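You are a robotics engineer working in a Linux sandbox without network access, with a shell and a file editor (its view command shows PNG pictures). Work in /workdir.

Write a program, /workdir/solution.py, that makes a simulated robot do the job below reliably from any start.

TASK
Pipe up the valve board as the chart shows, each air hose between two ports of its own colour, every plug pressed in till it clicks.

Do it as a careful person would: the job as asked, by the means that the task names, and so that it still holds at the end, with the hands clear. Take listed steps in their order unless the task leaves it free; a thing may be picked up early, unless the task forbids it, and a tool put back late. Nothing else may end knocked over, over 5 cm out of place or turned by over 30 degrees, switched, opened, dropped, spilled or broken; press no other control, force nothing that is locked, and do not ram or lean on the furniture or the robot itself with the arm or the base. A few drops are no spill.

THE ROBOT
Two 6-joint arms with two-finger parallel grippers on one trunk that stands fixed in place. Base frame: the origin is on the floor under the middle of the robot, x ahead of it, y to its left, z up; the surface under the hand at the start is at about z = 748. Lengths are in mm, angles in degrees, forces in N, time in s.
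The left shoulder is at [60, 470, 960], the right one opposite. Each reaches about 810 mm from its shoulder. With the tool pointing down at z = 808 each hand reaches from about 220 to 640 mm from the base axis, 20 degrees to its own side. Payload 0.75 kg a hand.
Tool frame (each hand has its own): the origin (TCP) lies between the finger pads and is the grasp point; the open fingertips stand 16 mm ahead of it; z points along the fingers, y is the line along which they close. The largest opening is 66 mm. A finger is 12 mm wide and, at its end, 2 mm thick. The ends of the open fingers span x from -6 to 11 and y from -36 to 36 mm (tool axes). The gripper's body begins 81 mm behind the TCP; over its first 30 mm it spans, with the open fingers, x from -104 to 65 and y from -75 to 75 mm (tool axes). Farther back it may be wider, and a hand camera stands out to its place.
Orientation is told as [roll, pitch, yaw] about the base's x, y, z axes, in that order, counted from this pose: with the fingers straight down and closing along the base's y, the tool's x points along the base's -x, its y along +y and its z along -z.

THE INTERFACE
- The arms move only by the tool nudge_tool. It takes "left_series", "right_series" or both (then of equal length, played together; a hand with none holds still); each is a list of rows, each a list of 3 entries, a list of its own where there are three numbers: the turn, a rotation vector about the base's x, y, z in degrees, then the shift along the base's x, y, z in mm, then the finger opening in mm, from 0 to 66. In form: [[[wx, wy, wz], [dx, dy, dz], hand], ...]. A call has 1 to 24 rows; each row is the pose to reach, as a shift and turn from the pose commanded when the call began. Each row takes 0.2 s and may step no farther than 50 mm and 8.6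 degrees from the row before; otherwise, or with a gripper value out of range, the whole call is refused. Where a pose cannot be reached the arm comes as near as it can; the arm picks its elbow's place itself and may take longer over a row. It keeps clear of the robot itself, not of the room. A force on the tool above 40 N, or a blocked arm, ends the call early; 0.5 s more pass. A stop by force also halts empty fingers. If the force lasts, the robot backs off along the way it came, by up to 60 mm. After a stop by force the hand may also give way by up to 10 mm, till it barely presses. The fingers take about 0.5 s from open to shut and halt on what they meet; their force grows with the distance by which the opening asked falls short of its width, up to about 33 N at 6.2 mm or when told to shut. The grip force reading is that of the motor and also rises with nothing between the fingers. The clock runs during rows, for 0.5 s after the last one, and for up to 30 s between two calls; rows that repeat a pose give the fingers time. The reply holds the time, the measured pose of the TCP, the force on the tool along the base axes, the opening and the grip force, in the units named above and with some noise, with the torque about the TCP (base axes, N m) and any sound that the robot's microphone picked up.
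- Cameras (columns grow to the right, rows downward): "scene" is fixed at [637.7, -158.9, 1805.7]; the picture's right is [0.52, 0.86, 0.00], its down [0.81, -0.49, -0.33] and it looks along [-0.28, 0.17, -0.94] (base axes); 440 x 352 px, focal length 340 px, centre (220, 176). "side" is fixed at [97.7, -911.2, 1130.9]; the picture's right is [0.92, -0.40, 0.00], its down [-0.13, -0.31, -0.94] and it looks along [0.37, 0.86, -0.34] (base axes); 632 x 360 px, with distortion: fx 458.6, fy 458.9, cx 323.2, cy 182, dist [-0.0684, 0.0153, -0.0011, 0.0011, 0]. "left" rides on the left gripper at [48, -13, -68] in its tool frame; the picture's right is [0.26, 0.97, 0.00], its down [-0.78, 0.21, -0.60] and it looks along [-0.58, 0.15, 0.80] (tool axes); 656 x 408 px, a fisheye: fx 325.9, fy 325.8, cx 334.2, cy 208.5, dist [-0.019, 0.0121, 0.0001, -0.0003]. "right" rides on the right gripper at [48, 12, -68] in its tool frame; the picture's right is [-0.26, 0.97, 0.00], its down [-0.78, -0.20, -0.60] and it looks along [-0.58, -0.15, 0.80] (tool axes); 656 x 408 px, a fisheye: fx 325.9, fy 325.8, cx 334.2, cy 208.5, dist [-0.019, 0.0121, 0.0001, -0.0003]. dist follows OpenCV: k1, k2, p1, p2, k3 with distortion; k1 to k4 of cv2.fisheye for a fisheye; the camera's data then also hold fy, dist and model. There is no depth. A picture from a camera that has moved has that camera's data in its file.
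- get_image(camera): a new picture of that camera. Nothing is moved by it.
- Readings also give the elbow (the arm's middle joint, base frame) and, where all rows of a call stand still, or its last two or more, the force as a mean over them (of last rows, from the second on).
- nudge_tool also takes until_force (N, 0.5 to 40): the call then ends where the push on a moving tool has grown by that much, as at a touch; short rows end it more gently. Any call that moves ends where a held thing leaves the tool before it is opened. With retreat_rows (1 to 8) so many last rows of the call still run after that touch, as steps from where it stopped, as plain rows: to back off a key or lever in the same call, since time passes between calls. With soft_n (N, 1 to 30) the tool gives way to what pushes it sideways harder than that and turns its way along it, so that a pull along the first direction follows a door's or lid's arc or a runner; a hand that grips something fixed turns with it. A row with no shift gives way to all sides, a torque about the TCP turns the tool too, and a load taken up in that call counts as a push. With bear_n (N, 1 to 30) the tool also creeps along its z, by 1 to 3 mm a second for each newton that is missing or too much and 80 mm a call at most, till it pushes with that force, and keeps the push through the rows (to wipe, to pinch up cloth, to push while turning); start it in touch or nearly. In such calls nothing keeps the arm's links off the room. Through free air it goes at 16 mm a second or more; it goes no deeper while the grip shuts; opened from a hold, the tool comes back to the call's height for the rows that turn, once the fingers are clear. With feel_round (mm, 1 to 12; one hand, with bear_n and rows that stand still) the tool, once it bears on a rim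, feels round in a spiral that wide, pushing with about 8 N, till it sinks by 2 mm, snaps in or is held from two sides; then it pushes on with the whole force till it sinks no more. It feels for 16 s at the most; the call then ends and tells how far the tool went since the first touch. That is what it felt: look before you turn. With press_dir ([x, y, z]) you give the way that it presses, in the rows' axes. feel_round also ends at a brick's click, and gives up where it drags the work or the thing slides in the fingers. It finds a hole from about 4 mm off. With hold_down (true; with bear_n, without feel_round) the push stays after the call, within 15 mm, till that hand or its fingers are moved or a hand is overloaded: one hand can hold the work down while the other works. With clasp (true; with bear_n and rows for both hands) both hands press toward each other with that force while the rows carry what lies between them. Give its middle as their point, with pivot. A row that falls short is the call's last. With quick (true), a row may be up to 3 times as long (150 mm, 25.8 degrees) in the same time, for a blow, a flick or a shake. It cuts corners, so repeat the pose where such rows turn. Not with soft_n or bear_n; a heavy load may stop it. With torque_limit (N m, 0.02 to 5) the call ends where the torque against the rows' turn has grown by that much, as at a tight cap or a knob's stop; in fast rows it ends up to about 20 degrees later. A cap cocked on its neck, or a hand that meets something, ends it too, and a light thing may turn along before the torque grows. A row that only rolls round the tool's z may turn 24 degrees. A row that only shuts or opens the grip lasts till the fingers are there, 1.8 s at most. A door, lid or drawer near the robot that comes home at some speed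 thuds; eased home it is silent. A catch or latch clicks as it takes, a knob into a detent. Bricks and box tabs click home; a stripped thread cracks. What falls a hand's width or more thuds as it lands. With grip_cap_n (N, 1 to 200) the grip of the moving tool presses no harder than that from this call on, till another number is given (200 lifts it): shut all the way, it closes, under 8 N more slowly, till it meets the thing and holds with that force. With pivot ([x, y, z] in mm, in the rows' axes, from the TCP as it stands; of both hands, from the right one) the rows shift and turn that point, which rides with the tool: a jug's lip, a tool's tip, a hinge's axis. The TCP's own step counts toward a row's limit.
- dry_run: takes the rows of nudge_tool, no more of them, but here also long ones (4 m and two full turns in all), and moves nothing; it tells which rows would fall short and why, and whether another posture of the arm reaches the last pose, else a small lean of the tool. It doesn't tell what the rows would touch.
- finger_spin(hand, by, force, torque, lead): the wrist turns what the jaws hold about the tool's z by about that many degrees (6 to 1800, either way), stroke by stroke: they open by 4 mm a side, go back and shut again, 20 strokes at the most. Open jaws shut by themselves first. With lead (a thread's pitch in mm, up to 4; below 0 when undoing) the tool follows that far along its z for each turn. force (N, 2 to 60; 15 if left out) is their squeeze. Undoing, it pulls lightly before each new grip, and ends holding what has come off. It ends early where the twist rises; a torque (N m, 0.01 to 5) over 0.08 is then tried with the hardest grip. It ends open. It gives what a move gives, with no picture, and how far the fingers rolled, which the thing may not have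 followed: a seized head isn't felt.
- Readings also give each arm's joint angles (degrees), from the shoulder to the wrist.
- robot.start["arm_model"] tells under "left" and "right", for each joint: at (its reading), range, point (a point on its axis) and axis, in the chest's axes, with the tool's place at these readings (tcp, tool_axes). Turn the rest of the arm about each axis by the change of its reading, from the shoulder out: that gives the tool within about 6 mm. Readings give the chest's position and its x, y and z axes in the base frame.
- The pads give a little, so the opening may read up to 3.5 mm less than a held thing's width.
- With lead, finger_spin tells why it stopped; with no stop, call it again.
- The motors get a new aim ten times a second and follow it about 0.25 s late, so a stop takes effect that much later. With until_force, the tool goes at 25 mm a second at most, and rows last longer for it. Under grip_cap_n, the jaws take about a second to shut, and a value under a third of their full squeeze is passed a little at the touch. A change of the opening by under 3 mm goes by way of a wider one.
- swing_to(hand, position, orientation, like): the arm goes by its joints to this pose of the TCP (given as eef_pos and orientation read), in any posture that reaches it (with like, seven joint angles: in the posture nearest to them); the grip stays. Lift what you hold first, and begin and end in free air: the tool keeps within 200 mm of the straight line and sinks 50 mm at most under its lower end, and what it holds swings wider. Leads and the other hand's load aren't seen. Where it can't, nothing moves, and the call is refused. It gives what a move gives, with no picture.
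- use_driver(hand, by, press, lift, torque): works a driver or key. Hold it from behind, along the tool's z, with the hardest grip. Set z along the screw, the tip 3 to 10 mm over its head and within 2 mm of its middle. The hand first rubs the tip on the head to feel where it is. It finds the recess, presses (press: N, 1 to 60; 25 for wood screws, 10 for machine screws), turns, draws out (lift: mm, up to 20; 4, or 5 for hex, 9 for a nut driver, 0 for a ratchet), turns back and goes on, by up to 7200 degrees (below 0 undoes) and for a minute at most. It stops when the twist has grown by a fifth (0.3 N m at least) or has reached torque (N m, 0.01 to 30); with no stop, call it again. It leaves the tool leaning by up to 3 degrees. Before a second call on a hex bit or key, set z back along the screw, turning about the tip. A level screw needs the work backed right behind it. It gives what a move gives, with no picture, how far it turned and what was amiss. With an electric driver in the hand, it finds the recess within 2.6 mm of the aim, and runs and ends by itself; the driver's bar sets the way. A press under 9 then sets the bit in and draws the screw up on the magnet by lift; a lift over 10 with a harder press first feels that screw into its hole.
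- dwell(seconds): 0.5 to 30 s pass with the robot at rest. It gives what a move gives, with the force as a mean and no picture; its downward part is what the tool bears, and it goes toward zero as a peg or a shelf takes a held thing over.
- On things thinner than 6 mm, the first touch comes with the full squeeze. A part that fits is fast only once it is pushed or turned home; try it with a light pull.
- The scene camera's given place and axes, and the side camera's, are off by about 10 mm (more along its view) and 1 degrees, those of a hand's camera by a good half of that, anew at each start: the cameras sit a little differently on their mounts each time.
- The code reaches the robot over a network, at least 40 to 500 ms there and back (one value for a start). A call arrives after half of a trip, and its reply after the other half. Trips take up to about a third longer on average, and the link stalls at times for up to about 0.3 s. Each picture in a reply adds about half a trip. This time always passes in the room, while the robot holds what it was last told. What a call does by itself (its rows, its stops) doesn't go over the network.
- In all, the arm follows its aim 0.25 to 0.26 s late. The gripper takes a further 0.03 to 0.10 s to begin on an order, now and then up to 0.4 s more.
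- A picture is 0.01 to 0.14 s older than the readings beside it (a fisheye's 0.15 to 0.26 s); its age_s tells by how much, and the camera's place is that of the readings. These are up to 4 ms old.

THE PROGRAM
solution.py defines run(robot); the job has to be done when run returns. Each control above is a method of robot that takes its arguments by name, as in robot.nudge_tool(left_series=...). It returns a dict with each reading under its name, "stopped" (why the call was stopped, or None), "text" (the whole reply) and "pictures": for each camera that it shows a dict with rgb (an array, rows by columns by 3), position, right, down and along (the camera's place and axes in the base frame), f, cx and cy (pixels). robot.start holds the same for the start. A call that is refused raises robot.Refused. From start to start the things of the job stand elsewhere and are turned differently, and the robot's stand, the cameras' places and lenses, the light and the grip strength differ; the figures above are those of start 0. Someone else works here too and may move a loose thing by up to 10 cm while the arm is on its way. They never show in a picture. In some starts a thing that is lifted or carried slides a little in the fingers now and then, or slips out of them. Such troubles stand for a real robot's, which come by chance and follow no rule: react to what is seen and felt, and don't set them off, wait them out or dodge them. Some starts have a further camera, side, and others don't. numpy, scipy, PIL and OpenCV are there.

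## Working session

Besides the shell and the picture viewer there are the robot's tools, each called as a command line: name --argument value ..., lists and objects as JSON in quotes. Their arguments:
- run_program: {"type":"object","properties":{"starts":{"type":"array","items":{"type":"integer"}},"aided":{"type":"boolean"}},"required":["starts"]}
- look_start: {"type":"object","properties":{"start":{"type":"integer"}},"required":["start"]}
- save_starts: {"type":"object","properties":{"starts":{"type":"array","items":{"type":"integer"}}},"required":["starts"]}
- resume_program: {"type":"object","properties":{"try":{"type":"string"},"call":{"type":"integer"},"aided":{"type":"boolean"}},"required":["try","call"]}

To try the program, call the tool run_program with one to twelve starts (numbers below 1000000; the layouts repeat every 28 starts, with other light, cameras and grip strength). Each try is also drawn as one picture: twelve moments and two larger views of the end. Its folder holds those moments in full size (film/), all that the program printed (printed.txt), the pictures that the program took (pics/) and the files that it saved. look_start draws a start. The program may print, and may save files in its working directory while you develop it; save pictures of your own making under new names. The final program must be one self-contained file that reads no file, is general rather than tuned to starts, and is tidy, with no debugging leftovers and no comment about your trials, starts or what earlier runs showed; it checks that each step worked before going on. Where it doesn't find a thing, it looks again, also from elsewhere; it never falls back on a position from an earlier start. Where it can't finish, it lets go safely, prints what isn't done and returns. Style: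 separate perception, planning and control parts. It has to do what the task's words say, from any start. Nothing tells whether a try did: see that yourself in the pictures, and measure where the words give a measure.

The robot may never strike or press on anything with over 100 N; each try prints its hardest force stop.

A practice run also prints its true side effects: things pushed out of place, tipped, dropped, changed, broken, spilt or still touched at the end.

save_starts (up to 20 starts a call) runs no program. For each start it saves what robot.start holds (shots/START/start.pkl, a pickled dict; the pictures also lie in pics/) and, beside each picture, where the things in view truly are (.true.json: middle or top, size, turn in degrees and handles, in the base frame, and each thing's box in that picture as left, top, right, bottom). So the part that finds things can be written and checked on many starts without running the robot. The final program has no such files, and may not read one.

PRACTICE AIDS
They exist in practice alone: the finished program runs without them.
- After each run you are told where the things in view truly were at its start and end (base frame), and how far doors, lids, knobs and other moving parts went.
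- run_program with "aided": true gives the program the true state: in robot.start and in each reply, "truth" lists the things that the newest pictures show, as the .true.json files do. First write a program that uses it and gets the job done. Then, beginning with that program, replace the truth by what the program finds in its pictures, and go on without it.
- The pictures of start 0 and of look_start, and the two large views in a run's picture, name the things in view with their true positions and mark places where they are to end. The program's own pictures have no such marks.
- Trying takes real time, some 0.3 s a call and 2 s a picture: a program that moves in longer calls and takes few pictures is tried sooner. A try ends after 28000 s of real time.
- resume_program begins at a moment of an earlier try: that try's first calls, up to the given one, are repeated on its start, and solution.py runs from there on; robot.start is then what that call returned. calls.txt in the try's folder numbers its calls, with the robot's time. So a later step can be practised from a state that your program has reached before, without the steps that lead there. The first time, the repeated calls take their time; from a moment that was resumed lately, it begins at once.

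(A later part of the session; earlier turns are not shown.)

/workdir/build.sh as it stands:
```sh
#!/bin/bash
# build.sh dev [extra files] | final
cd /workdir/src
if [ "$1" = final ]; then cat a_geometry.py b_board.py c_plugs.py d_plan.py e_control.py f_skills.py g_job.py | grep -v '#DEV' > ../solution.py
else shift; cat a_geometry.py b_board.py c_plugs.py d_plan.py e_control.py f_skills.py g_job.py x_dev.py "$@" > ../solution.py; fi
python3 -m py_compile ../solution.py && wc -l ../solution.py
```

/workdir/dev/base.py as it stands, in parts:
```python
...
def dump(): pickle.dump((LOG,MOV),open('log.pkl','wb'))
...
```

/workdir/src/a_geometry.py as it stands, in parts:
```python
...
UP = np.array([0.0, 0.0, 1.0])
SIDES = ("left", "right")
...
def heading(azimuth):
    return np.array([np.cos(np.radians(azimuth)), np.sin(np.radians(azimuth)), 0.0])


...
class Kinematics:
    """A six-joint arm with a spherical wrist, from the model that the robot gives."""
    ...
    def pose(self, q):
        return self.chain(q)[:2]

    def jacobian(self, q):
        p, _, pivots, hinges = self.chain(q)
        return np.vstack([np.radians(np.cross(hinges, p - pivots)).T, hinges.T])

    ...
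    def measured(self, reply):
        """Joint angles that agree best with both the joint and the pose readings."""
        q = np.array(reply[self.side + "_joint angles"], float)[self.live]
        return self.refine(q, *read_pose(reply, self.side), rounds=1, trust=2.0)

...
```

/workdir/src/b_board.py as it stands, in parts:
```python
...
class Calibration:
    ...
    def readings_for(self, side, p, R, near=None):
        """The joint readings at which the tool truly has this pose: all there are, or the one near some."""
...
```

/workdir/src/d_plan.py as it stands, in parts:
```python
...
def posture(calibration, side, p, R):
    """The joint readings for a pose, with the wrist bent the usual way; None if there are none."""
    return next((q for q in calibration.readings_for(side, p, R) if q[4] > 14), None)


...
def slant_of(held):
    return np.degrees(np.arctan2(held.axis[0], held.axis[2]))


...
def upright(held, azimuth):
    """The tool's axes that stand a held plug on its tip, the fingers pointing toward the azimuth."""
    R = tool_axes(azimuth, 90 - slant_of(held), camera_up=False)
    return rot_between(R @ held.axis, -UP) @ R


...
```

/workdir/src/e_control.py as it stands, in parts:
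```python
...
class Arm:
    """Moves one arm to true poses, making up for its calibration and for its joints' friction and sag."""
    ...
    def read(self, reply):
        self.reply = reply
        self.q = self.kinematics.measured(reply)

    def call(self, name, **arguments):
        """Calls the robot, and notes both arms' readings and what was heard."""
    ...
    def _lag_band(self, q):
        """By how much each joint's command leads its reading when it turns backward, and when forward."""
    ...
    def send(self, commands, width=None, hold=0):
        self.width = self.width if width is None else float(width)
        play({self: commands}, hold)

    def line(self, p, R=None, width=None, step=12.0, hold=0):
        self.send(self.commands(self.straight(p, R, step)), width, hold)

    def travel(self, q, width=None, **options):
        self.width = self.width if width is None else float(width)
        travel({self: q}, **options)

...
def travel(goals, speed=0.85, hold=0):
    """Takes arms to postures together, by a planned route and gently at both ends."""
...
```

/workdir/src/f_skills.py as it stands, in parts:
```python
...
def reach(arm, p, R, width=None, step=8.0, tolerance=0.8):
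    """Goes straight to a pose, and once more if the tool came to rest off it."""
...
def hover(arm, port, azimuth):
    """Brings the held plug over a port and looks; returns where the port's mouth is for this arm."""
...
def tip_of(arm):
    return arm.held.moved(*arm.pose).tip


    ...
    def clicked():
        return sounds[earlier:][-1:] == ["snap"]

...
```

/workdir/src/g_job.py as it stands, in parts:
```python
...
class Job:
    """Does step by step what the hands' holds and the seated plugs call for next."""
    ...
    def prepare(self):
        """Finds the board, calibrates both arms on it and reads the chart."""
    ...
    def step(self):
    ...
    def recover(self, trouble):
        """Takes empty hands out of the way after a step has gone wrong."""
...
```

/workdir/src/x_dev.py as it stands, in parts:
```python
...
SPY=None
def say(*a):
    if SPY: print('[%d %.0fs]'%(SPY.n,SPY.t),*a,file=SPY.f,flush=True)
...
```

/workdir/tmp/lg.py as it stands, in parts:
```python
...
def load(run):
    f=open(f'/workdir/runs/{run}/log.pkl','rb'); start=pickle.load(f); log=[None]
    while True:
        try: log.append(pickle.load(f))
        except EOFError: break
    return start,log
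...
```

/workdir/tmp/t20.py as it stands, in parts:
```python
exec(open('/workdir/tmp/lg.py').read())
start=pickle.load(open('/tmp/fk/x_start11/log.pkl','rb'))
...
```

```bash
cd /workdir && cat > tmp/dr.py <<'E'
exec(open('/workdir/tmp/lg.py').read())
import re
cache='tmp/press.pkl'
rows=[]
for run in sorted(sum([glob.glob(f'runs/{p}_start*') for p in sys.argv[1:]],[])):
    run=os.path.basename(run); txt=open(f'runs/{run}/log.txt').read().split('\n'); start,log=load(run); K={s:Kinematics(start,s) for s in SIDES}
    cur=None
    for l in txt:
        m=re.match(r'\[(\d+) .*SEAT (\w+)',l)
        if m: side=m[2]
        m=re.match(r'\[(\d+) .*hover (.*?) (-?\d+) ports',l)
        if m: cur=dict(run=run,side=side,port=m[2],az=int(m[3]),n=int(m[1]),tries=[],snap=False); rows.append(cur)
        m=re.match(r'\[(\d+) .*try (\S+) (\S+) tip \[(.*?)\]',l)
        if m: n=int(m[1]); cur['tries'].append(dict(a=float(m[2]),b=float(m[3]),tip=np.array(m[4].split(),float),q=K[side].measured(log[n][2]),push=[])); cur['K']=K[side]
        m=re.match(r'\[(\d+) .*push (\d+) tip \[(.*?)\] F \[(.*?)\] w (\S+)',l)
        if m:
            n=int(m[1]); sn='snap' in log[n][2]['text']; cur['snap']|=sn
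            cur['tries'][-1]['push'].append(dict(n=n,f=int(m[2]),tip=np.array(m[3].split(),float),F=np.array(m[4].split(','),float),w=float(m[5]),q=K[side].measured(log[n][2]),snap=sn))
out=[]
for r in rows:
    if not r['tries'] or not r['tries'][-1]['push']: continue
    t=r['tries'][-1]; J=r.pop('K').jacobian(t['q']); r['J']=J; out.append(r)
pickle.dump(out,open(cache,'wb')); print(len(out))
E
python3 tmp/dr.py 012 013 && cat > tmp/dr2.py <<'E'
exec(open('/workdir/tmp/lg.py').read())
R=pickle.load(open('tmp/press.pkl','rb'))
from collections import defaultdict
G=defaultdict(list)
for r in R:
    t=r['tries'][-1]; P=t['push']; A=np.array([heading(r['az']),heading(r['az']+90),UP])
    p7=next((p for p in P if p['f']==7),None); p11=next((p for p in P if p['f']==11),None)
    if p11 is None: continue
    Jv=np.degrees(r['J'][:3])/1000; d=r['J'][:3]@(Arm.COMPLIANCE*(Jv.T@-UP)); d=A@d
    k=[i for i,p in enumerate(P) if p['snap']]; n=(k[0]-P.index(p11)+1) if k else 99
    G[r['side'][0],r['port']].append((r['az'],*(A@t['tip']),*(A@p7['tip']),*(A@p11['tip']),*d,n,t['q'][3]))
for k,v in sorted(G.items()):
    v=np.array(v); m=v.mean(0); print(k,len(v),'az %.0f q4 %.0f'%(m[0],m[-1]),'try',m[1:4].round(1),'p7',m[4:7].round(1),'p11',m[7:10].round(1),'sd',v[:,7:9].std(0).round(1),'model',m[10:13].round(2),'n',''.join('x' if n==99 else str(int(n)) for n in v[:,13]))
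V=np.array(sum(G.values(),[]))
for lo,hi in ((-9,-2),(-2,-1.3),(-1.3,-0.7),(-0.7,0),(0,0.7),(0.7,9)):
    s=(V[:,7]>lo)&(V[:,7]<=hi); print('ahead',lo,hi,s.sum(),'fail',(V[s,13]==99).sum(),'presses %.1f'%V[s&(V[:,13]<99),13].mean())
for lo,hi in ((0,0.5),(0.5,1),(1,1.5),(1.5,9)):
    s=(abs(V[:,8])>lo)&(abs(V[:,8])<=hi); print('aside',lo,hi,s.sum(),'fail',(V[s,13]==99).sum(),'presses %.1f'%V[s&(V[:,13]<99),13].mean())
E
python3 tmp/dr2.py
```

```text
219Traceback (most recent call last):
  File "/workdir/tmp/dr2.py", line 9, in <module>
    Jv=np.degrees(r['J'][:3])/1000; d=r['J'][:3]@(Arm.COMPLIANCE*(Jv.T@-UP)); d=A@d
                                                  ^^^
NameError: name 'Arm' is not defined
```

```bash
cd /workdir && cat tmp/dv.py && sed -i 's/Arm.COMPLIANCE/np.array([0.5, 0.23, 0.25, 0.8, 0.42, 0.8])/' tmp/dr2.py && python3 tmp/dr2.py; grep -n "def jacobian" -A8 src/a_geometry.py
```

```text
# dev helpers
import pickle,numpy as np,cv2,sys,glob,json,os
sys.path.insert(0,'/workdir/tmp'); from mont import mont
np.set_printoptions(precision=2,suppress=True,linewidth=200)
for f in('a_geometry.py','b_board.py','c_plugs.py','d_plan.py'):
    if os.path.exists('/workdir/src/'+f): exec(compile(open('/workdir/src/'+f).read(),f,'exec'))
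def load7(s):
    start,log,marks=pickle.load(open(f'/workdir/runs/007_start{s}/log.pkl','rb'))
    K={k:Kinematics(start,k) for k in SIDES}; C=Calibration(start,K); M={t:d for k,t,d in marks}; C.x=M['cal']['x']; C.cov=M['cal']['cov']
    V={}; last=start
    for i,(n,kw,r) in enumerate(log):
        if n!='get_image': last=r
        elif kw['camera'] in SIDES:
            c=kw['camera']; v=C.view(c,r['pictures'][c],K[c].measured(last)); v.width=last[c+'_width']; v.truth=r['truth']; V[i+1]=v
    return C,V,M,{t:k for k,t,d in marks}
def rectify(v,c,a,s=(-25,30),t=12,k=12):
    n=unit(np.cross(a,c-v.p)); S,T=np.meshgrid(np.arange(s[1],s[0],-1/k),np.arange(-t,t,1/k),indexing='ij')
    px=v.project(c+S[...,None]*a+T[...,None]*n).astype(np.float32)
    return cv2.remap(v.rgb,px[...,0],px[...,1],cv2.INTER_CUBIC)[...,::-1].copy()
def draw(v,plugs,mask=True):
    im=v.rgb[...,::-1].copy()
    if mask:
        m=unhidden(v,v.p+400*v.ray(np.stack(np.meshgrid(np.arange(656),np.arange(408)),-1))); e=cv2.Canny((m*255).astype(np.uint8),50,100)>0; im[e]=(255,0,255)
    for p in plugs:
        pts,_,col=plug_edges(v,p.centre,p.axis)
        for x,k in zip(v.project(pts),col): cv2.circle(im,tuple(np.round(x*8).astype(int)),6,(255,255,255) if k else (0,0,0),-1,cv2.LINE_AA,3)
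        x=v.project(p.tip+5*p.axis); cv2.putText(im,'%.2f'%p.score,(int(x[0]),int(x[1])),0,0.4,(0,255,255),1)
    return im
def unpack(d):
    v=Camera.__new__(Camera); v.__dict__.update(d['d']); v.rgb=cv2.imdecode(d['png'],1); v.cache={}; return v
('l', '1A') 10 az -90 q4 69 try [ 0.3  0.2 -0.9] p7 [-0.2 -0.3 -6. ] p11 [-0.1 -0.2 -7.8] sd [0.6 0.3] model [-0.48 -0.63 -2.24] n 2224222222
('l', '1B') 10 az -87 q4 69 try [0.5 0.6 0.4] p7 [-0.7 -0.5 -6. ] p11 [-0.6 -0.5 -7.7] sd [0.6 0.3] model [-0.55 -0.58 -2.47] n 2333223332
('l', 'CLAMP A') 17 az -22 q4 -59 try [ 0.3 -0.4 -0.8] p7 [-0.6 -0.1 -5.9] p11 [-0.9 -0.2 -8.6] sd [0.8 1. ] model [-0.6   0.49 -2.57] n 2322x131412233321
('l', 'CLAMP B') 10 az -36 q4 -55 try [ 0.3 -0.2 -0.6] p7 [-1.2 -0.2 -5.9] p11 [-1.3 -0.2 -8.4] sd [0.9 0.4] model [-0.73  0.43 -2.9 ] n 34110322413
('l', 'DOOR A') 18 az -82 q4 96 try [-0.  -0.2 -1.3] p7 [-0.5 -0.5 -5.4] p11 [-1.  -0.5 -8. ] sd [0.7 0.3] model [-0.58 -0.51 -1.61] n 322314536833231321
('l', 'DOOR B') 20 az -10 q4 -84 try [-0.  -0.2 -1.2] p7 [-0.7 -0.1 -5.9] p11 [-0.8 -0.1 -7.9] sd [0.4 0.6] model [-0.52  0.59 -1.97] n 322xx2231232212414423
('l', 'P') 9 az -90 q4 70 try [ 0.3 -0.1 -0.6] p7 [-0.5 -0.5 -5.8] p11 [-0.5 -0.5 -7.7] sd [0.7 0.3] model [-0.43 -0.65 -2.02] n 323322323
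('l', 'SHUTTLE B') 3 az -40 q4 -64 try [-0.4  0.2 -1.3] p7 [-1.3  0.2 -6.1] p11 [-1.5  0.3 -7.6] sd [0.8 0.3] model [-0.72  0.44 -2.93] n 322
('r', '1B') 3 az 80 q4 67 try [ 0.6  0.  -1.1] p7 [-0.3  0.3 -6.4] p11 [-0.3  0.3 -8.8] sd [0.1 0.3] model [-0.57  0.59 -2.45] n 222
('r', '2A') 18 az 82 q4 71 try [ 0.2  0.1 -1.4] p7 [-0.5  0.6 -6.5] p11 [-0.7  0.6 -8.9] sd [0.5 0.3] model [-0.56  0.59 -2.26] n 223223222121312312
('r', '2B') 18 az 79 q4 78 try [-0.1  0.1 -1.3] p7 [-0.7  0.5 -6.4] p11 [-0.8  0.6 -8.8] sd [0.6 0.5] model [-0.53  0.59 -2.07] n 213213122212224332
('r', '3A') 18 az 88 q4 70 try [ 0.   0.1 -1.3] p7 [-0.3  0.4 -6.4] p11 [-0.4  0.4 -8.9] sd [0.6 0.4] model [-0.38  0.65 -1.91] n 512123321x21122221
('r', '3B') 11 az 89 q4 72 try [ 0.2 -0.1 -1.3] p7 [-0.   0.3 -6.1] p11 [-0.2  0.3 -7.9] sd [0.3 0.3] model [-0.32  0.65 -1.72] n 22312223222
('r', 'REGULATOR') 20 az 69 q4 4 try [ 0.3 -0.4 -0.7] p7 [-1.3 -0.5 -4.8] p11 [-1.5 -0.5 -7.4] sd [1.2 2. ] model [-0.76  0.09 -2.03] n 9xxxxxx442xxx9xxx644
('r', 'SHUTTLE A') 13 az 19 q4 -91 try [-0.   0.2 -0.7] p7 [-0.8 -0.2 -4.3] p11 [-1.  -0.2 -7. ] sd [0.5 0.3] model [-0.53 -0.52 -1.48] n 8534433xx5432
('r', 'SHUTTLE B') 10 az 9 q4 -93 try [ 0.1  0.1 -0.9] p7 [-0.1 -0.3 -4.2] p11 [-0.4 -0.3 -6.8] sd [0.5 0.3] model [-0.39 -0.52 -1.14] n 8233433444
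ahead -9 -2 16 fail 8 presses 3.6
ahead -2 -1.3 27 fail 1 presses 3.7
ahead -1.3 -0.7 62 fail 5 presses 2.8
ahead -0.7 0 73 fail 4 presses 2.2
ahead 0 0.7 26 fail 0 presses 2.7
ahead 0.7 9 4 fail 0 presses 2.2
aside 0 0.5 123 fail 12 presses 3.0
aside 0.5 1 72 fail 3 presses 2.3
aside 1 1.5 9 fail 0 presses 2.6
aside 1.5 9 4 fail 3 presses 2.0
170:    def jacobian(self, q):
171-        p, _, pivots, hinges = self.chain(q)
172-        return np.vstack([np.radians(np.cross(hinges, p - pivots)).T, hinges.T])
173-
174-    def refine(self, q, p, R, rounds=3, trust=0.02):
175-        """The joint angles near q that give this pose; trust weighs q against the pose."""
176-        weight = np.array([1, 1, 1, 3, 3, 3.0])
177-        first = q = np.array(q, float)
178-        for _ in range(rounds):
```

```bash
cd /workdir && cat > tmp/dr3.py <<'E'
exec(open('/workdir/tmp/lg.py').read())
R=pickle.load(open('tmp/press.pkl','rb'))
for r in R:
    if r['port'] in sys.argv[1].split(',') :
        t=r['tries'][-1]; A=np.array([heading(r['az']),heading(r['az']+90),UP])
        print(r['run'][1:],r['n'],r['az'],'tries',len(r['tries']),'a',t['a'],'q45',t['q'][3:5].round(),'|',' '.join('%d:%s%s'%(p['f'],','.join('%.1f'%x for x in A@p['tip']),'*'*p['snap']) for p in t['push'][:6]),'w %.1f>%.1f'%(t['push'][0]['w'],t['push'][-1]['w']),'OK' if r['snap'] else 'FAIL')
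E
python3 tmp/dr3.py REGULATOR; python3 tmp/dr3.py "SHUTTLE A"
```

```text
12_start0 622 80 tries 1 a -1.7 q45 [112.  22.] | 4:-1.5,0.4,-2.3 7:-2.1,0.2,-4.2 11:-2.6,0.3,-6.6 14:-3.1,0.3,-7.0 17:-3.9,0.1,-7.5 17:-6.8,0.2,-7.8 w 12.5>12.5 OK
12_start14 638 40 tries 1 a -1.7 q45 [-109.   27.] | 4:2.5,-8.6,1.0 7:1.6,-10.8,-3.1 10:-3.2,-10.8,-16.8 11:-0.7,-8.8,-17.7 4:-0.3,-8.1,-17.5 w 12.6>12.7 FAIL
12_start14 665 50 tries 2 a -3.7 q45 [-137.   22.] | 4:-1.3,-0.5,-1.2 7:-2.2,-0.4,-2.7 10:-2.5,-0.5,-4.2 11:-2.5,-0.5,-4.3 14:-3.0,-0.4,-4.8 17:-3.6,-0.3,-5.4 w 12.7>12.2 FAIL
12_start14 698 80 tries 1 a -1.7 q45 [110.  22.] | 4:0.1,0.2,-3.9 7:-1.5,0.2,-6.6 11:-0.7,-0.0,-7.3 14:-1.5,0.2,-7.8 17:-2.3,0.3,-7.9 17:-5.1,0.2,-8.2 w 11.9>11.0 FAIL
12_start14 730 40 tries 2 a -3.7 q45 [-93.  24.] | 4:0.0,0.2,-0.9 7:-1.8,0.2,-3.1 10:-2.0,0.1,-5.8 11:-1.4,0.4,-6.5 14:-2.3,0.3,-7.0 17:-2.7,0.2,-7.1 w 10.9>10.9 FAIL
12_start14 779 50 tries 2 a -3.7 q45 [-94.  14.] | 4:-1.4,-0.0,-3.4 7:-1.8,-0.3,-5.2 11:-2.2,-0.2,-6.6 14:-3.0,-0.3,-7.0 17:-3.3,-0.2,-7.1 17:-6.3,0.1,-7.2 w 10.9>10.9 FAIL
12_start14 825 80 tries 1 a -1.7 q45 [77. 19.] | 4:-0.7,-0.3,-3.8 7:-0.9,-0.1,-4.3 11:-1.1,-0.1,-4.6 14:-3.1,-0.4,-8.6 17:-3.5,-0.7,-9.4 17:-6.4,-0.7,-9.8 w 10.9>11.0 FAIL
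12_start5 595 80 tries 1 a -1.7 q45 [99. 16.] | 4:-0.9,0.3,-3.6 7:-1.4,0.4,-6.0 11:-1.4,0.3,-7.5 14:-1.8,0.1,-8.2 17:-3.9,0.4,-10.1 17:-6.1,0.0,-12.5* w 12.5>11.5 OK
12_start8 590 80 tries 1 a -1.7 q45 [114.  23.] | 4:-1.6,-0.1,-3.3 7:-2.0,-0.3,-5.9 11:-2.4,-0.4,-7.7 14:-2.8,-0.0,-8.4 17:-3.8,-0.2,-9.0 17:-6.5,-0.3,-12.2* w 11.3>10.9 OK
13_start14 669 40 tries 1 a -1.7 q45 [-106.   26.] | 4:-0.3,-0.3,-5.6 7:-0.3,-0.5,-7.1 11:-0.2,-0.6,-8.4 14:-0.8,-0.7,-11.3* 16:-0.9,-0.8,-12.1 4:0.0,-0.6,-12.1 w 11.0>10.9 OK
13_start15 622 80 tries 1 a -1.7 q45 [107.  18.] | 4:-0.2,-0.0,-3.1 7:-2.4,0.3,-5.5 11:-2.1,0.4,-6.3 14:-2.5,0.3,-6.8 17:-4.1,0.5,-7.7 17:-6.9,0.4,-7.8 w 12.7>12.6 FAIL
13_start15 654 80 tries 3 a 0.3 q45 [41. 22.] | 4:-1.5,-0.4,-3.2 7:-2.7,-0.4,-5.5 11:-3.9,-0.8,-7.6 14:-4.0,-0.9,-8.2 17:-4.5,-0.8,-8.7 17:-7.4,-0.8,-9.1 w 12.6>11.5 FAIL
13_start15 688 70 tries 3 a 0.3 q45 [18. 17.] | 4:-1.1,-0.2,-2.7 7:-0.4,-0.3,-4.1 11:-0.6,-0.4,-6.8 14:-1.1,-0.4,-8.1 17:-1.6,-0.4,-8.6 17:-4.6,-0.5,-9.1 w 11.3>11.3 FAIL
13_start15 723 100 tries 3 a 0.3 q45 [39. 39.] | 4:0.3,1.2,-2.7 7:0.5,0.7,-3.4 10:0.2,-0.5,-6.0 11:0.4,-0.4,-8.0 14:-0.1,-0.5,-9.1 17:-0.6,-0.4,-9.5 w 11.3>11.3 OK
13_start3 631 40 tries 1 a -1.7 q45 [-105.   29.] | 4:-0.8,0.4,-2.7 7:-2.8,-0.3,-6.0 11:-2.6,-0.1,-6.7 14:-3.1,-0.2,-7.2 17:-4.4,0.0,-8.3 17:-7.1,0.3,-8.6 w 12.2>11.0 FAIL
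13_start3 660 50 tries 8 a -5.5 q45 [-119.   19.] | 4:-1.4,0.2,-3.0 7:-1.8,0.6,-3.7 10:-3.0,0.5,-5.7 11:-2.3,0.6,-7.0 14:-2.7,0.6,-7.3 17:-3.2,0.6,-7.4 w 10.9>11.0 FAIL
13_start3 739 80 tries 2 a -3.7 q45 [109.  21.] | 4:-1.0,-0.1,-2.5 7:-2.7,-0.3,-5.0 11:-2.3,-0.6,-6.4 14:-2.8,-0.6,-6.7 17:-3.6,-0.4,-6.9 17:-6.4,-0.4,-6.9 w 10.9>10.9 FAIL
13_start3 800 110 tries 1 a -1.7 q45 [50. 49.] | 4:0.2,-0.3,-2.1 7:0.6,0.0,-3.3 10:0.6,0.0,-5.5 11:0.6,0.1,-7.1 14:0.3,0.0,-8.3 17:-0.3,-0.1,-9.1 w 10.8>10.9 OK
13_start7 689 120 tries 1 a -1.7 q45 [69. 60.] | 4:0.5,1.2,-1.4 7:0.3,1.5,-5.0 11:0.2,1.3,-6.8 14:-0.6,1.2,-7.5 17:-1.0,1.4,-9.8 17:-4.0,1.2,-11.2* w 12.4>12.4 OK
13_start9 759 30 tries 1 a -1.7 q45 [-93.  35.] | 4:-0.2,0.1,-3.0 7:-1.5,-0.1,-6.4 11:-1.8,0.5,-8.0 14:-2.1,0.5,-8.6 17:-2.9,0.4,-11.0 17:-5.5,0.4,-12.2* w 12.1>11.4 OK
12_start0 546 20 tries 1 a -1.7 q45 [-99.  42.] | 4:-1.0,-0.7,-1.1 7:-1.2,-0.3,-2.9 10:-1.1,-0.4,-5.0 11:-1.0,-0.2,-6.2 14:-1.6,-0.3,-7.0 17:-2.2,-0.3,-7.5 w 11.0>10.9 OK
12_start14 555 20 tries 1 a -1.7 q45 [-91.  39.] | 4:-0.5,-0.0,-3.5 7:-1.3,-0.5,-5.5 11:-1.2,-0.7,-7.3 14:-1.8,-0.3,-8.1 17:-1.8,-0.4,-8.4 17:-4.9,-0.3,-10.7 w 10.5>10.5 OK
12_start3 449 20 tries 1 a -1.7 q45 [-96.  45.] | 4:-0.7,0.3,-2.8 7:-0.8,0.3,-3.4 10:-1.1,0.0,-6.3 11:-1.0,-0.1,-7.2 14:-1.7,-0.2,-8.5 17:-2.3,0.0,-11.4* w 12.5>12.6 OK
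12_start5 500 20 tries 1 a -1.7 q45 [-86.  43.] | 4:0.0,-0.7,-0.5 7:-0.4,-0.0,-2.4 10:-0.4,0.1,-4.9 11:-0.8,0.1,-6.0 14:-1.2,-0.1,-6.9 17:-1.6,0.1,-7.6 w 12.3>12.3 OK
12_start8 493 20 tries 1 a -1.7 q45 [-86.  44.] | 4:-0.2,-0.4,-2.6 7:-0.4,-0.6,-5.3 11:-0.9,-0.7,-6.8 14:-1.4,-0.8,-7.8 17:-1.9,-0.8,-9.8 17:-4.7,-0.7,-11.6* w 12.2>12.2 OK
13_start14 597 20 tries 1 a -1.7 q45 [-96.  42.] | 4:-0.3,-0.1,-3.7 7:-1.0,-0.3,-6.1 11:-0.8,-0.7,-7.9 14:-1.2,-0.6,-8.7 17:-1.7,-0.6,-11.7* 19:-1.5,-0.6,-12.0 w 11.7>11.9 OK
13_start15 539 20 tries 1 a -1.7 q45 [-98.  42.] | 4:-0.9,0.1,-1.8 7:-1.3,-0.3,-3.3 10:-2.1,-0.5,-6.8 11:-2.1,-0.3,-7.8 14:-2.7,-0.3,-8.1 17:-3.2,-0.6,-10.9* w 12.5>12.5 OK
13_start3 511 20 tries 1 a -1.7 q45 [-94.  42.] | 4:-0.6,-0.1,-3.4 7:-0.9,-0.1,-4.6 11:-1.2,-0.2,-6.5 14:-2.1,-0.2,-7.1 17:-2.4,-0.2,-7.6 17:-5.2,-0.3,-8.0 w 12.2>11.8 FAIL
13_start3 533 10 tries 1 a -1.7 q45 [-69.  45.] | 4:-0.3,-0.5,-1.8 7:0.0,-0.5,-2.2 10:-1.5,0.0,-5.2 11:-1.2,0.2,-6.9 14:-1.6,0.2,-7.5 17:-2.3,-0.1,-8.1 w 11.6>11.1 FAIL
13_start3 556 10 tries 1 a -1.7 q45 [-61.  43.] | 4:-0.5,-0.0,-1.4 7:0.0,0.3,-2.9 10:0.1,0.0,-4.4 11:0.1,-0.3,-5.8 14:-0.6,0.1,-7.4 17:-0.8,0.0,-8.6 w 10.9>10.9 OK
13_start7 612 20 tries 1 a -1.7 q45 [-97.  43.] | 4:-0.8,-0.4,-3.4 7:-0.9,-0.7,-5.6 11:-1.7,-0.7,-6.9 14:-2.5,-0.5,-8.5 17:-3.3,-0.4,-10.5 17:-6.3,-0.5,-11.8* w 11.9>11.0 OK
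13_start7 876 30 tries 1 a -1.7 q45 [-106.   34.] | 4:-0.1,0.5,-5.2 7:-0.8,0.3,-6.9 11:-0.7,0.1,-7.6 14:-1.9,-0.3,-9.6 17:-1.8,-0.1,-11.9* 19:-1.8,0.0,-11.9 w 11.2>11.1 OK
13_start9 685 20 tries 1 a -1.7 q45 [-99.  42.] | 4:-0.6,0.0,-3.0 7:-0.8,0.1,-5.5 11:-0.8,0.3,-7.5 14:-1.2,0.3,-11.2* 16:-1.7,-0.0,-11.9 4:-0.5,-0.1,-11.7 w 11.2>11.2 OK
```

```bash
cd /workdir && cat > src/x_press.py <<'E'
VAR=0
def pushing(self, p, R, force, point):
    q = self.calibration.readings_for(self.side, p, R, self.q)
    jacobian, (low, high) = self.kinematics.jacobian(q), self._lag_band(q)
    torque = (np.degrees(jacobian[:3]).T @ force + jacobian[3:].T @ np.cross(R @ point, force)) / 1000
    share = np.clip(torque / 0.3, -1, 1) if VAR==0 else np.clip((q - self.q) / 0.1, -1, 1)
    return q + (low + high) / 2 + (high - low) / 2 * share + self.COMPLIANCE * torque
Arm.pushing=pushing
def trial(arm,port,az):
    room=arm.room; sounds=room.sounds; earlier=len(sounds); clicked=lambda: sounds[earlier:][-1:]==['snap']
    R=upright(arm.held,az); arm.travel(arm.posture(arm.calibration.port(port)+40*UP-R@arm.held.tip,R),speed=0.6)
    mouth=hover(arm,port,az); R=upright(arm.held,az); A=np.array([heading(az),heading(az+90),UP]); spot=mouth-1.7*A[0]
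    reach(arm,spot+3*UP-R@arm.held.tip,R,step=4,tolerance=0.5); arm.line(spot-2*UP-R@arm.held.tip,R,step=2)
    rec=[]; lateral=np.zeros(3); note=''
    rec.append('0:'+','.join('%.1f'%x for x in A@(tip_of(arm)-mouth)))
    for f in (4,7,10,12,14,16,18,20):
        aim=spot if VAR==0 or mouth[2]-tip_of(arm)[2]<4 else mouth-1.0*A[0]
        miss=(aim-tip_of(arm))*[1,1,0]
        if VAR==2: lateral=np.clip(0.5*lateral+1.5*miss,-6,6)
        tip=np.r_[aim[:2],tip_of(arm)[2]-(1 if VAR==0 else 2)]
        arm.send([arm.pushing(tip-R@arm.held.tip,R,-f*UP+lateral,arm.held.tip)]*2)
        d=A@(tip_of(arm)-mouth); rec.append('%d:'%f+','.join('%.1f'%x for x in d)+'*'*clicked())
        if f==10 and not clicked():
            arm.call('get_image',camera=arm.side); t=SPY.truth; t=t['things'] if isinstance(t,dict) else t
            t=[x for x in t if x['name']=='red hose plug']; x=min(t,key=lambda x:np.linalg.norm(x['centre']-mouth)); note='T10 %s tilt %s'%((A@(x['centre']-mouth)).round(1),x.get('tilt'))
        if clicked() or (f==10 and d[2]>-4) or d[2]<-15: break
    if clicked():
        arm.call('get_image',camera=arm.side); t=SPY.truth; t=t['things'] if isinstance(t,dict) else t
        t=[x for x in t if x['name']=='red hose plug']; x=min(t,key=lambda x:np.linalg.norm(x['centre']-mouth)); note+=' Tend %s tilt %s'%((A@(x['centre']-mouth)).round(1),x.get('tilt'))
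    say('TRIAL',VAR,port,az,' '.join(rec),note,'w',arm.opening,'hold',arm.held.centre.round(1),round(slant_of(arm.held)))
    for f in (0,-10,-16,-22,-28):
        tip=np.r_[(mouth-0.5*A[0])[:2],tip_of(arm)[2]+2]
        arm.send([arm.pushing(tip-R@arm.held.tip,R,-f*UP,arm.held.tip)]*2)
        if tip_of(arm)[2]>mouth[2]-3: break
    arm.command=arm.command; arm.line(arm.pose[0]*[1,1,0]+(mouth[2]+45-(R@arm.held.tip)[2])*UP,R,step=8)
def main(robot):
    global VAR
    job=Job(robot); job.prepare()
    job.schedule.cost=lambda link,done: 0 if link[0]=='P' else 100
    job.schedule.hands=lambda link,done:(0,('left','right'))
    for _ in range(8):
        if 'P' in job.room.seated: break
        try: job.step()
        except Trouble as t: job.recover(t)
    job.room.anchor='P'; arm=job.arms['right']
    for k,(port,az) in enumerate((('REGULATOR',40),('SHUTTLE A',20),('REGULATOR',80),('2A',80),('REGULATOR',30))):
        for v in range(3):
            VAR=(v+k)%3
            try: trial(arm,port,az)
            except Trouble as t:
                say('TROUBLE',t)
                if arm.held is None: return
                with contextlib.suppress(Trouble): arm.line(arm.pose[0]+40*UP)
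E
./build.sh dev x_press.py
```

```text
2359 ../solution.py
```

run_program --starts '[3,15,14]' --aided true

```text
start 3: the program ran to its end; ended at 465 s after 226 calls; force stops 0; side effects: air plug supply is still touched; picture: runs/014_start3/film.png
truly, at the start (base frame, mm): red air hose middle [332.0, 324.0, 748.0]; red hose plug middle [248.0, 236.0, 746.0], turned -32.0 degrees; red hose plug middle [294.0, 209.0, 746.0], turned -34.0 degrees; blue air hose middle [329.0, 318.0, 747.0]; blue hose plug middle [367.0, 211.0, 748.0], turned -157.0 degrees; blue hose plug middle [393.0, 220.0, 747.0], turned -148.0 degrees; yellow air hose middle [369.0, -450.0, 744.0]; yellow hose plug middle [332.0, -336.0, 746.0], turned 7.0 degrees; yellow hose plug middle [377.0, -331.0, 746.0], turned 7.0 degrees; blue air hose middle [468.0, -423.0, 744.0]; blue hose plug middle [419.0, -313.0, 746.0], turned 13.0 degrees; blue hose plug middle [464.0, -303.0, 746.0], turned 13.0 degrees; yellow air hose middle [513.0, 344.0, 744.0]; yellow hose plug middle [469.0, 232.0, 746.0], turned -11.0 degrees; yellow hose plug middle [514.0, 224.0, 746.0], turned -11.0 degrees; blue air hose middle [612.0, 314.0, 744.0]
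truly, at the end (base frame, mm): red air hose middle [463.0, 61.0, 951.0]; red hose plug middle [533.0, 82.0, 803.0], turned 122.0 degrees; red hose plug middle [339.0, 64.0, 909.0], turned -152.0 degrees; blue air hose middle [369.0, 333.0, 744.0]; blue hose plug middle [389.0, 218.0, 746.0], turned 21.0 degrees; blue hose plug middle [412.0, 222.0, 746.0], turned 11.0 degrees; yellow air hose middle [369.0, -450.0, 744.0]; yellow hose plug middle [332.0, -336.0, 746.0], turned 7.0 degrees; yellow hose plug middle [377.0, -331.0, 746.0], turned 7.0 degrees; blue air hose middle [468.0, -423.0, 744.0]; blue hose plug middle [419.0, -313.0, 746.0], turned 13.0 degrees; blue hose plug middle [464.0, -303.0, 746.0], turned 13.0 degrees; yellow air hose middle [513.0, 344.0, 744.0]; yellow hose plug middle [469.0, 232.0, 746.0], turned -11.0 degrees; yellow hose plug middle [514.0, 224.0, 746.0], turned -11.0 degrees; blue air hose middle [612.0, 314.0, 744.0]

start 15: the program ran to its end; ended at 460 s after 275 calls; force stops 0; side effects: air plug supply is still touched; picture: runs/014_start15/film.png
truly, at the start (base frame, mm): red air hose middle [331.0, 307.0, 744.0]; red hose plug middle [263.0, 209.0, 746.0], turned -24.0 degrees; red hose plug middle [305.0, 190.0, 746.0], turned -24.0 degrees; blue air hose middle [422.0, 305.0, 744.0]; blue hose plug middle [375.0, 198.0, 746.0], turned -11.0 degrees; blue hose plug middle [413.0, 184.0, 746.0], turned -14.0 degrees; yellow air hose middle [339.0, -439.0, 744.0]; yellow hose plug middle [316.0, -322.0, 746.0], turned 0.0 degrees; yellow hose plug middle [362.0, -321.0, 746.0], turned 0.0 degrees; blue air hose middle [500.0, -387.0, 749.0]; blue hose plug middle [439.0, -286.0, 747.0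], turned -146.0 degrees; blue hose plug middle [466.0, -279.0, 748.0], turned -163.0 degrees; yellow air hose middle [506.0, 287.0, 744.0]; yellow hose plug middle [471.0, 172.0, 746.0], turned -5.0 degrees; yellow hose plug middle [516.0, 168.0, 746.0], turned -7.0 degrees; blue air hose middle [575.0, 288.0, 744.0]
truly, at the end (base frame, mm): red air hose middle [455.0, 66.0, 941.0]; red hose plug middle [533.0, 82.0, 804.0], turned 131.0 degrees; red hose plug middle [338.0, 71.0, 876.0], turned -150.0 degrees; blue air hose middle [422.0, 305.0, 744.0]; blue hose plug middle [375.0, 198.0, 746.0], turned -11.0 degrees; blue hose plug middle [414.0, 185.0, 746.0], turned -14.0 degrees; yellow air hose middle [339.0, -439.0, 744.0]; yellow hose plug middle [316.0, -322.0, 746.0], turned 0.0 degrees; blue air hose middle [500.0, -387.0, 749.0]; blue hose plug middle [439.0, -286.0, 747.0], turned -146.0 degrees; blue hose plug middle [466.0, -279.0, 748.0], turned -163.0 degrees; yellow air hose middle [506.0, 287.0, 744.0]; yellow hose plug middle [471.0, 172.0, 746.0], turned -5.0 degrees; yellow hose plug middle [516.0, 168.0, 746.0], turned -7.0 degrees; blue air hose middle [575.0, 288.0, 744.0]; blue hose plug middle [554.0, 171.0, 746.0], turned 1.0 degrees

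start 14: the program ran to its end; ended at 455 s after 240 calls; force stops 0; side effects: air plug supply is still touched; picture: runs/014_start14/film.png
truly, at the start (base frame, mm): red air hose middle [309.0, 338.0, 744.0]; red hose plug middle [277.0, 223.0, 746.0], turned -5.0 degrees; red hose plug middle [323.0, 219.0, 746.0], turned -5.0 degrees; blue air hose middle [416.0, 302.0, 744.0]; blue hose plug middle [363.0, 195.0, 746.0], turned -15.0 degrees; blue hose plug middle [408.0, 183.0, 746.0], turned -15.0 degrees; yellow air hose middle [261.0, -425.0, 744.0]; yellow hose plug middle [279.0, -306.0, 746.0], turned -20.0 degrees; yellow hose plug middle [323.0, -322.0, 746.0], turned -20.0 degrees; blue air hose middle [357.0, -398.0, 744.0]; blue hose plug middle [389.0, -282.0, 746.0], turned -27.0 degrees; blue hose plug middle [430.0, -303.0, 746.0], turned -27.0 degrees; yellow air hose middle [501.0, 346.0, 744.0]; yellow hose plug middle [469.0, 230.0, 746.0], turned -4.0 degrees; yellow hose plug middle [515.0, 227.0, 746.0], turned -4.0 degrees; blue air hose middle [585.0, 321.0, 744.0]
truly, at the end (base frame, mm): red air hose middle [458.0, 65.0, 943.0]; red hose plug middle [533.0, 82.0, 803.0], turned 123.0 degrees; red hose plug middle [339.0, 68.0, 883.0], turned -151.0 degrees; blue air hose middle [417.0, 303.0, 744.0]; blue hose plug middle [364.0, 198.0, 746.0], turned -15.0 degrees; blue hose plug middle [408.0, 183.0, 746.0], turned -15.0 degrees; yellow air hose middle [261.0, -425.0, 744.0]; yellow hose plug middle [279.0, -306.0, 746.0], turned -20.0 degrees; yellow hose plug middle [323.0, -322.0, 746.0], turned -20.0 degrees; blue air hose middle [357.0, -398.0, 744.0]; blue hose plug middle [389.0, -282.0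, 746.0], turned -27.0 degrees; blue hose plug middle [430.0, -303.0, 746.0], turned -27.0 degrees; yellow air hose middle [501.0, 346.0, 744.0]; yellow hose plug middle [469.0, 230.0, 746.0], turned -4.0 degrees; yellow hose plug middle [515.0, 227.0, 746.0], turned -4.0 degrees; blue air hose middle [585.0, 321.0, 744.0]
```

```bash
cd /workdir; for s in 3 15 14; do echo == $s; grep -E "TRIAL|TROUBLE|Error" runs/014_start$s/log.txt | sed -E 's/^\[[0-9]+ [0-9]+s\] TRIAL //; s/ +/ /g; s/REGULATOR/R/; s/SHUTTLE /S/' | cut -c1-260; done
```

```text
== 3
0 R 40 0:-2.2,-0.3,-2.7 4:-2.1,-0.4,-4.8 7:-2.8,-0.5,-7.4 10:-2.6,-0.5,-8.2 12:-2.9,-0.5,-8.8 14:-2.5,-0.3,-9.0 16:-3.0,-0.9,-9.6 18:-3.1,-0.8,-10.0 20:-3.2,-1.0,-10.1 T10 [-3.4 -0.4 11.8] tilt 7 w 12.4 hold [ 5.2 -0.3 7.1] 55
1 R 40 0:-2.2,-0.3,-1.9 4:-2.0,-0.3,-4.7 7:-1.5,-0.1,-7.7 10:-1.4,0.0,-11.5* Tend [-0.4 -0.2 7.7] tilt 2 w 11.0 hold [ 5. -0.1 5.5] 60
[138 314s] TROUBLE the plug has turned in the right hand
1 SA 20 0:-2.6,0.6,-1.9 4:-2.7,0.6,-4.5 7:-2.7,0.8,-4.7 10:-2.6,0.7,-4.7 12:-2.5,0.7,-4.7 14:-2.5,0.7,-4.7 16:-2.6,0.8,-4.7 18:-2.6,0.8,-4.7 20:-2.6,0.8,-4.7 T10 [-1.2 0.8 14.9] tilt 2 w 11.1 hold [5.6 0.3 4.1] 75
[158 344s] TROUBLE something holds the right arm back
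0 SA 20 0:-1.3,-0.1,2.4 4:-1.2,0.2,2.4 7:-1.1,0.2,2.4 10:-1.0,0.3,2.5 T10 [-0. 0.3 22. ] tilt 1 w 11.1 hold [5.1 0.2 4.4] 77
[171 364s] TROUBLE there is no clear way
[172 366s] TROUBLE there is no clear way
[173 368s] TROUBLE there is no clear way
[178 384s] TROUBLE something holds the right arm back
1 2A 80 0:-1.9,0.5,-1.4 4:-1.6,-0.1,-3.7 7:-1.6,0.1,-6.7 10:-1.5,-0.1,-8.4 12:-1.5,-0.1,-10.3 14:-1.5,-0.0,-10.5 16:-1.5,-0.1,-10.4 18:-1.5,-0.1,-10.5 20:-1.5,-0.2,-10.5 T10 [-0.3 0. 9.8] tilt 1 w 11.1 hold [5.3 0. 4.5] 76
2 2A 80 0:-1.9,0.0,0.9 4:-1.7,-0.1,0.8 7:-1.6,-0.2,0.7 10:-1.5,-0.2,0.6 T10 [-4.4 0.6 19. ] tilt 4 w 11.2 hold [ 3.9 -1. 6.3] 77
[210 431s] TROUBLE there is no clear way
2 R 30 0:-1.2,0.1,0.4 4:-1.0,0.1,0.4 7:-0.9,0.3,0.4 10:-0.8,0.4,0.4 T10 [-2.2 0. 19. ] tilt 1 w 11.1 hold [4.2 0.1 6. ] 79
[225 463s] TROUBLE something holds the right arm back
== 15
0 R 40 0:-1.8,-0.1,-1.5 4:-2.4,-0.2,-3.5 7:-2.6,-0.2,-6.0 10:-3.5,-0.3,-7.6 12:-3.1,0.1,-8.0 14:-3.0,0.1,-8.1 16:-3.5,-0.1,-8.7 18:-3.3,-0.1,-9.0 20:-3.5,-0.2,-9.5 T10 [ 0.3 -4.3 13.3] tilt 9 w 12.4 hold [4.6 0.8 6.6] 53
[152 291s] TROUBLE the plug has turned in the right hand
2 R 40 0:-2.1,-0.5,-0.9 4:-2.2,0.5,-4.5 7:-1.8,0.5,-7.2 10:-1.6,0.7,-8.7 12:-1.9,0.6,-11.6* T10 [ 2.3 -3.5 12.1] tilt 3 Tend [ 2.3 -3.5 9.1] tilt 3 w 11.1 hold [4.4 1. 5.2] 66
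[173 314s] TROUBLE the plug has turned in the right hand
2 SA 20 0:-1.7,0.4,-1.2 4:-1.5,0.5,-2.8 7:-1.3,0.4,-2.9 10:-1.4,0.4,-3.0 T10 [ 3.9 -3.3 17. ] tilt 1 w 11.1 hold [4.5 0.9 4.3] 73
0 SA 20 0:1.3,4.5,9.0 4:-1.0,0.7,4.5 7:-1.4,0.4,4.1 10:-2.7,-0.6,1.3 T10 [ 2.1 -4.4 21.9] tilt 1 w 11.1 hold [4.5 1. 4.3] 73
[198 345s] TROUBLE there is no clear way
[199 346s] TROUBLE there is no clear way
[200 348s] TROUBLE there is no clear way
0 2A 80 0:3.0,-0.8,6.9 4:0.4,3.3,1.6 7:-0.1,3.4,-0.1 10:-0.1,3.6,-0.2 T10 [ 0.5 -1.7 20. ] tilt 2 w 11.1 hold [4.3 1. 4.8] 72
1 2A 80 0:1.9,1.8,5.8 4:1.1,2.5,6.1 7:0.0,2.2,4.1 10:-0.5,2.6,3.0 T10 [-0.3 -2.9 22.8] tilt 1 w 11.1 hold [4.1 0.9 5. ] 71
2 2A 80 0:2.8,1.1,7.2 4:-8.9,-10.9,5.4 7:16.7,27.6,3.5 10:-19.3,-19.6,0.7 T10 [-19.1 -25.6 21. ] tilt 2 w 11.1 hold [4.2 0.9 5. ] 71
1 R 30 0:2.3,4.0,7.5 4:1.3,3.3,7.9 7:0.1,1.8,6.0 10:-1.0,0.9,4.2 T10 [ 2.9 -3.3 24.2] tilt 1 w 11.1 hold [4.6 1.2 4.8] 73
2 R 30 0:2.9,3.4,8.7 4:-0.8,-0.7,4.4 7:-3.6,1.4,-0.2 10:-1.6,0.2,-4.0 T10 [ 3.7 -3.8 16. ] tilt 2 w 11.1 hold [4.9 1.2 4.5] 73
0 R 30 0:1.0,3.5,7.0 4:-1.1,2.1,2.0 7:-2.0,1.4,-0.7 10:-1.9,1.0,-1.0 T10 [ 2.8 -3.2 18.9] tilt 0 w 11.1 hold [4.6 1.2 4.9] 75
== 14
0 R 40 0:-1.1,0.1,-1.2 4:-1.5,-0.4,-3.4 7:-2.5,-0.3,-6.3 10:-2.6,-0.3,-7.6 12:-2.8,-0.5,-8.1 14:-2.8,-0.3,-8.3 16:-3.1,-0.5,-8.7 18:-3.1,-0.7,-9.5 20:-3.8,-0.7,-10.9 T10 [-3.3 -0.3 9.9] tilt 5 w 11.9 hold [ 4.1 -0.3 6.9] 54
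[130 286s] TROUBLE the plug has turned in the right hand
2 R 40 0:-2.0,-0.2,-2.5 4:-2.0,-0.3,-5.7 7:-1.9,-0.1,-7.7 10:-1.8,-0.3,-11.4* Tend [-3.1 -0.6 6.2] tilt 3 w 10.5 hold [ 3.8 -0.2 6.7] 61
[150 313s] TROUBLE the plug has turned in the right hand
2 SA 20 0:-0.3,0.8,8.3 4:-3.3,-3.3,5.4 7:-5.0,1.7,6.8 10:1.3,-9.7,4.0 T10 [ 1.6 -10.1 21.1] tilt 1 w 10.5 hold [ 4.3 -0.3 5.2] 78
0 SA 20 0:1.2,1.8,8.4 4:-1.2,-4.4,5.4 7:-1.5,-3.7,5.7 10:-1.5,-3.8,5.6 T10 [-1.6 -3.8 23.3] tilt 2 w 10.5 hold [ 4.4 -0.4 5.2] 78
[175 350s] TROUBLE there is no clear way
[176 351s] TROUBLE there is no clear way
[177 353s] TROUBLE there is no clear way
0 2A 80 0:-0.3,0.1,9.2 4:-1.8,2.0,5.7 7:-3.2,3.3,1.0 10:-3.1,3.6,0.2 T10 [-5.2 3.7 17.2] tilt 1 w 10.5 hold [ 4.8 -0.3 5.5] 77
[193 386s] TROUBLE something holds the right arm back
2 2A 80 0:-1.4,0.1,-1.4 4:-1.4,0.1,-3.3 7:-1.7,0.2,-6.7 10:-1.5,-0.0,-7.4 12:-1.4,-0.0,-7.4 14:-1.4,0.0,-7.4 16:-1.5,-0.0,-7.5 18:-1.5,0.0,-7.5 20:-1.4,-0.1,-7.7 T10 [-3.9 0.8 9.2] tilt 2 w 10.5 hold [ 5.5 -0.4 5.9] 78
1 R 30 0:-1.3,-0.1,-1.0 4:-1.2,0.3,-1.0 7:-0.8,0.3,-1.1 10:-0.8,0.3,-1.1 T10 [-1.3 -0.8 16.4] tilt 1 w 10.5 hold [ 5.8 -0.3 5.6] 79
[227 438s] TROUBLE something holds the right arm back
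0 R 30 0:-1.6,-0.1,-1.6 4:-1.5,-0.3,-2.0 7:-1.5,-0.2,-2.0 10:-1.4,-0.2,-1.9 T10 [-1.4 -0.9 15.1] tilt 1 w 10.5 hold [ 5.9 -0.2 5.5] 79
```

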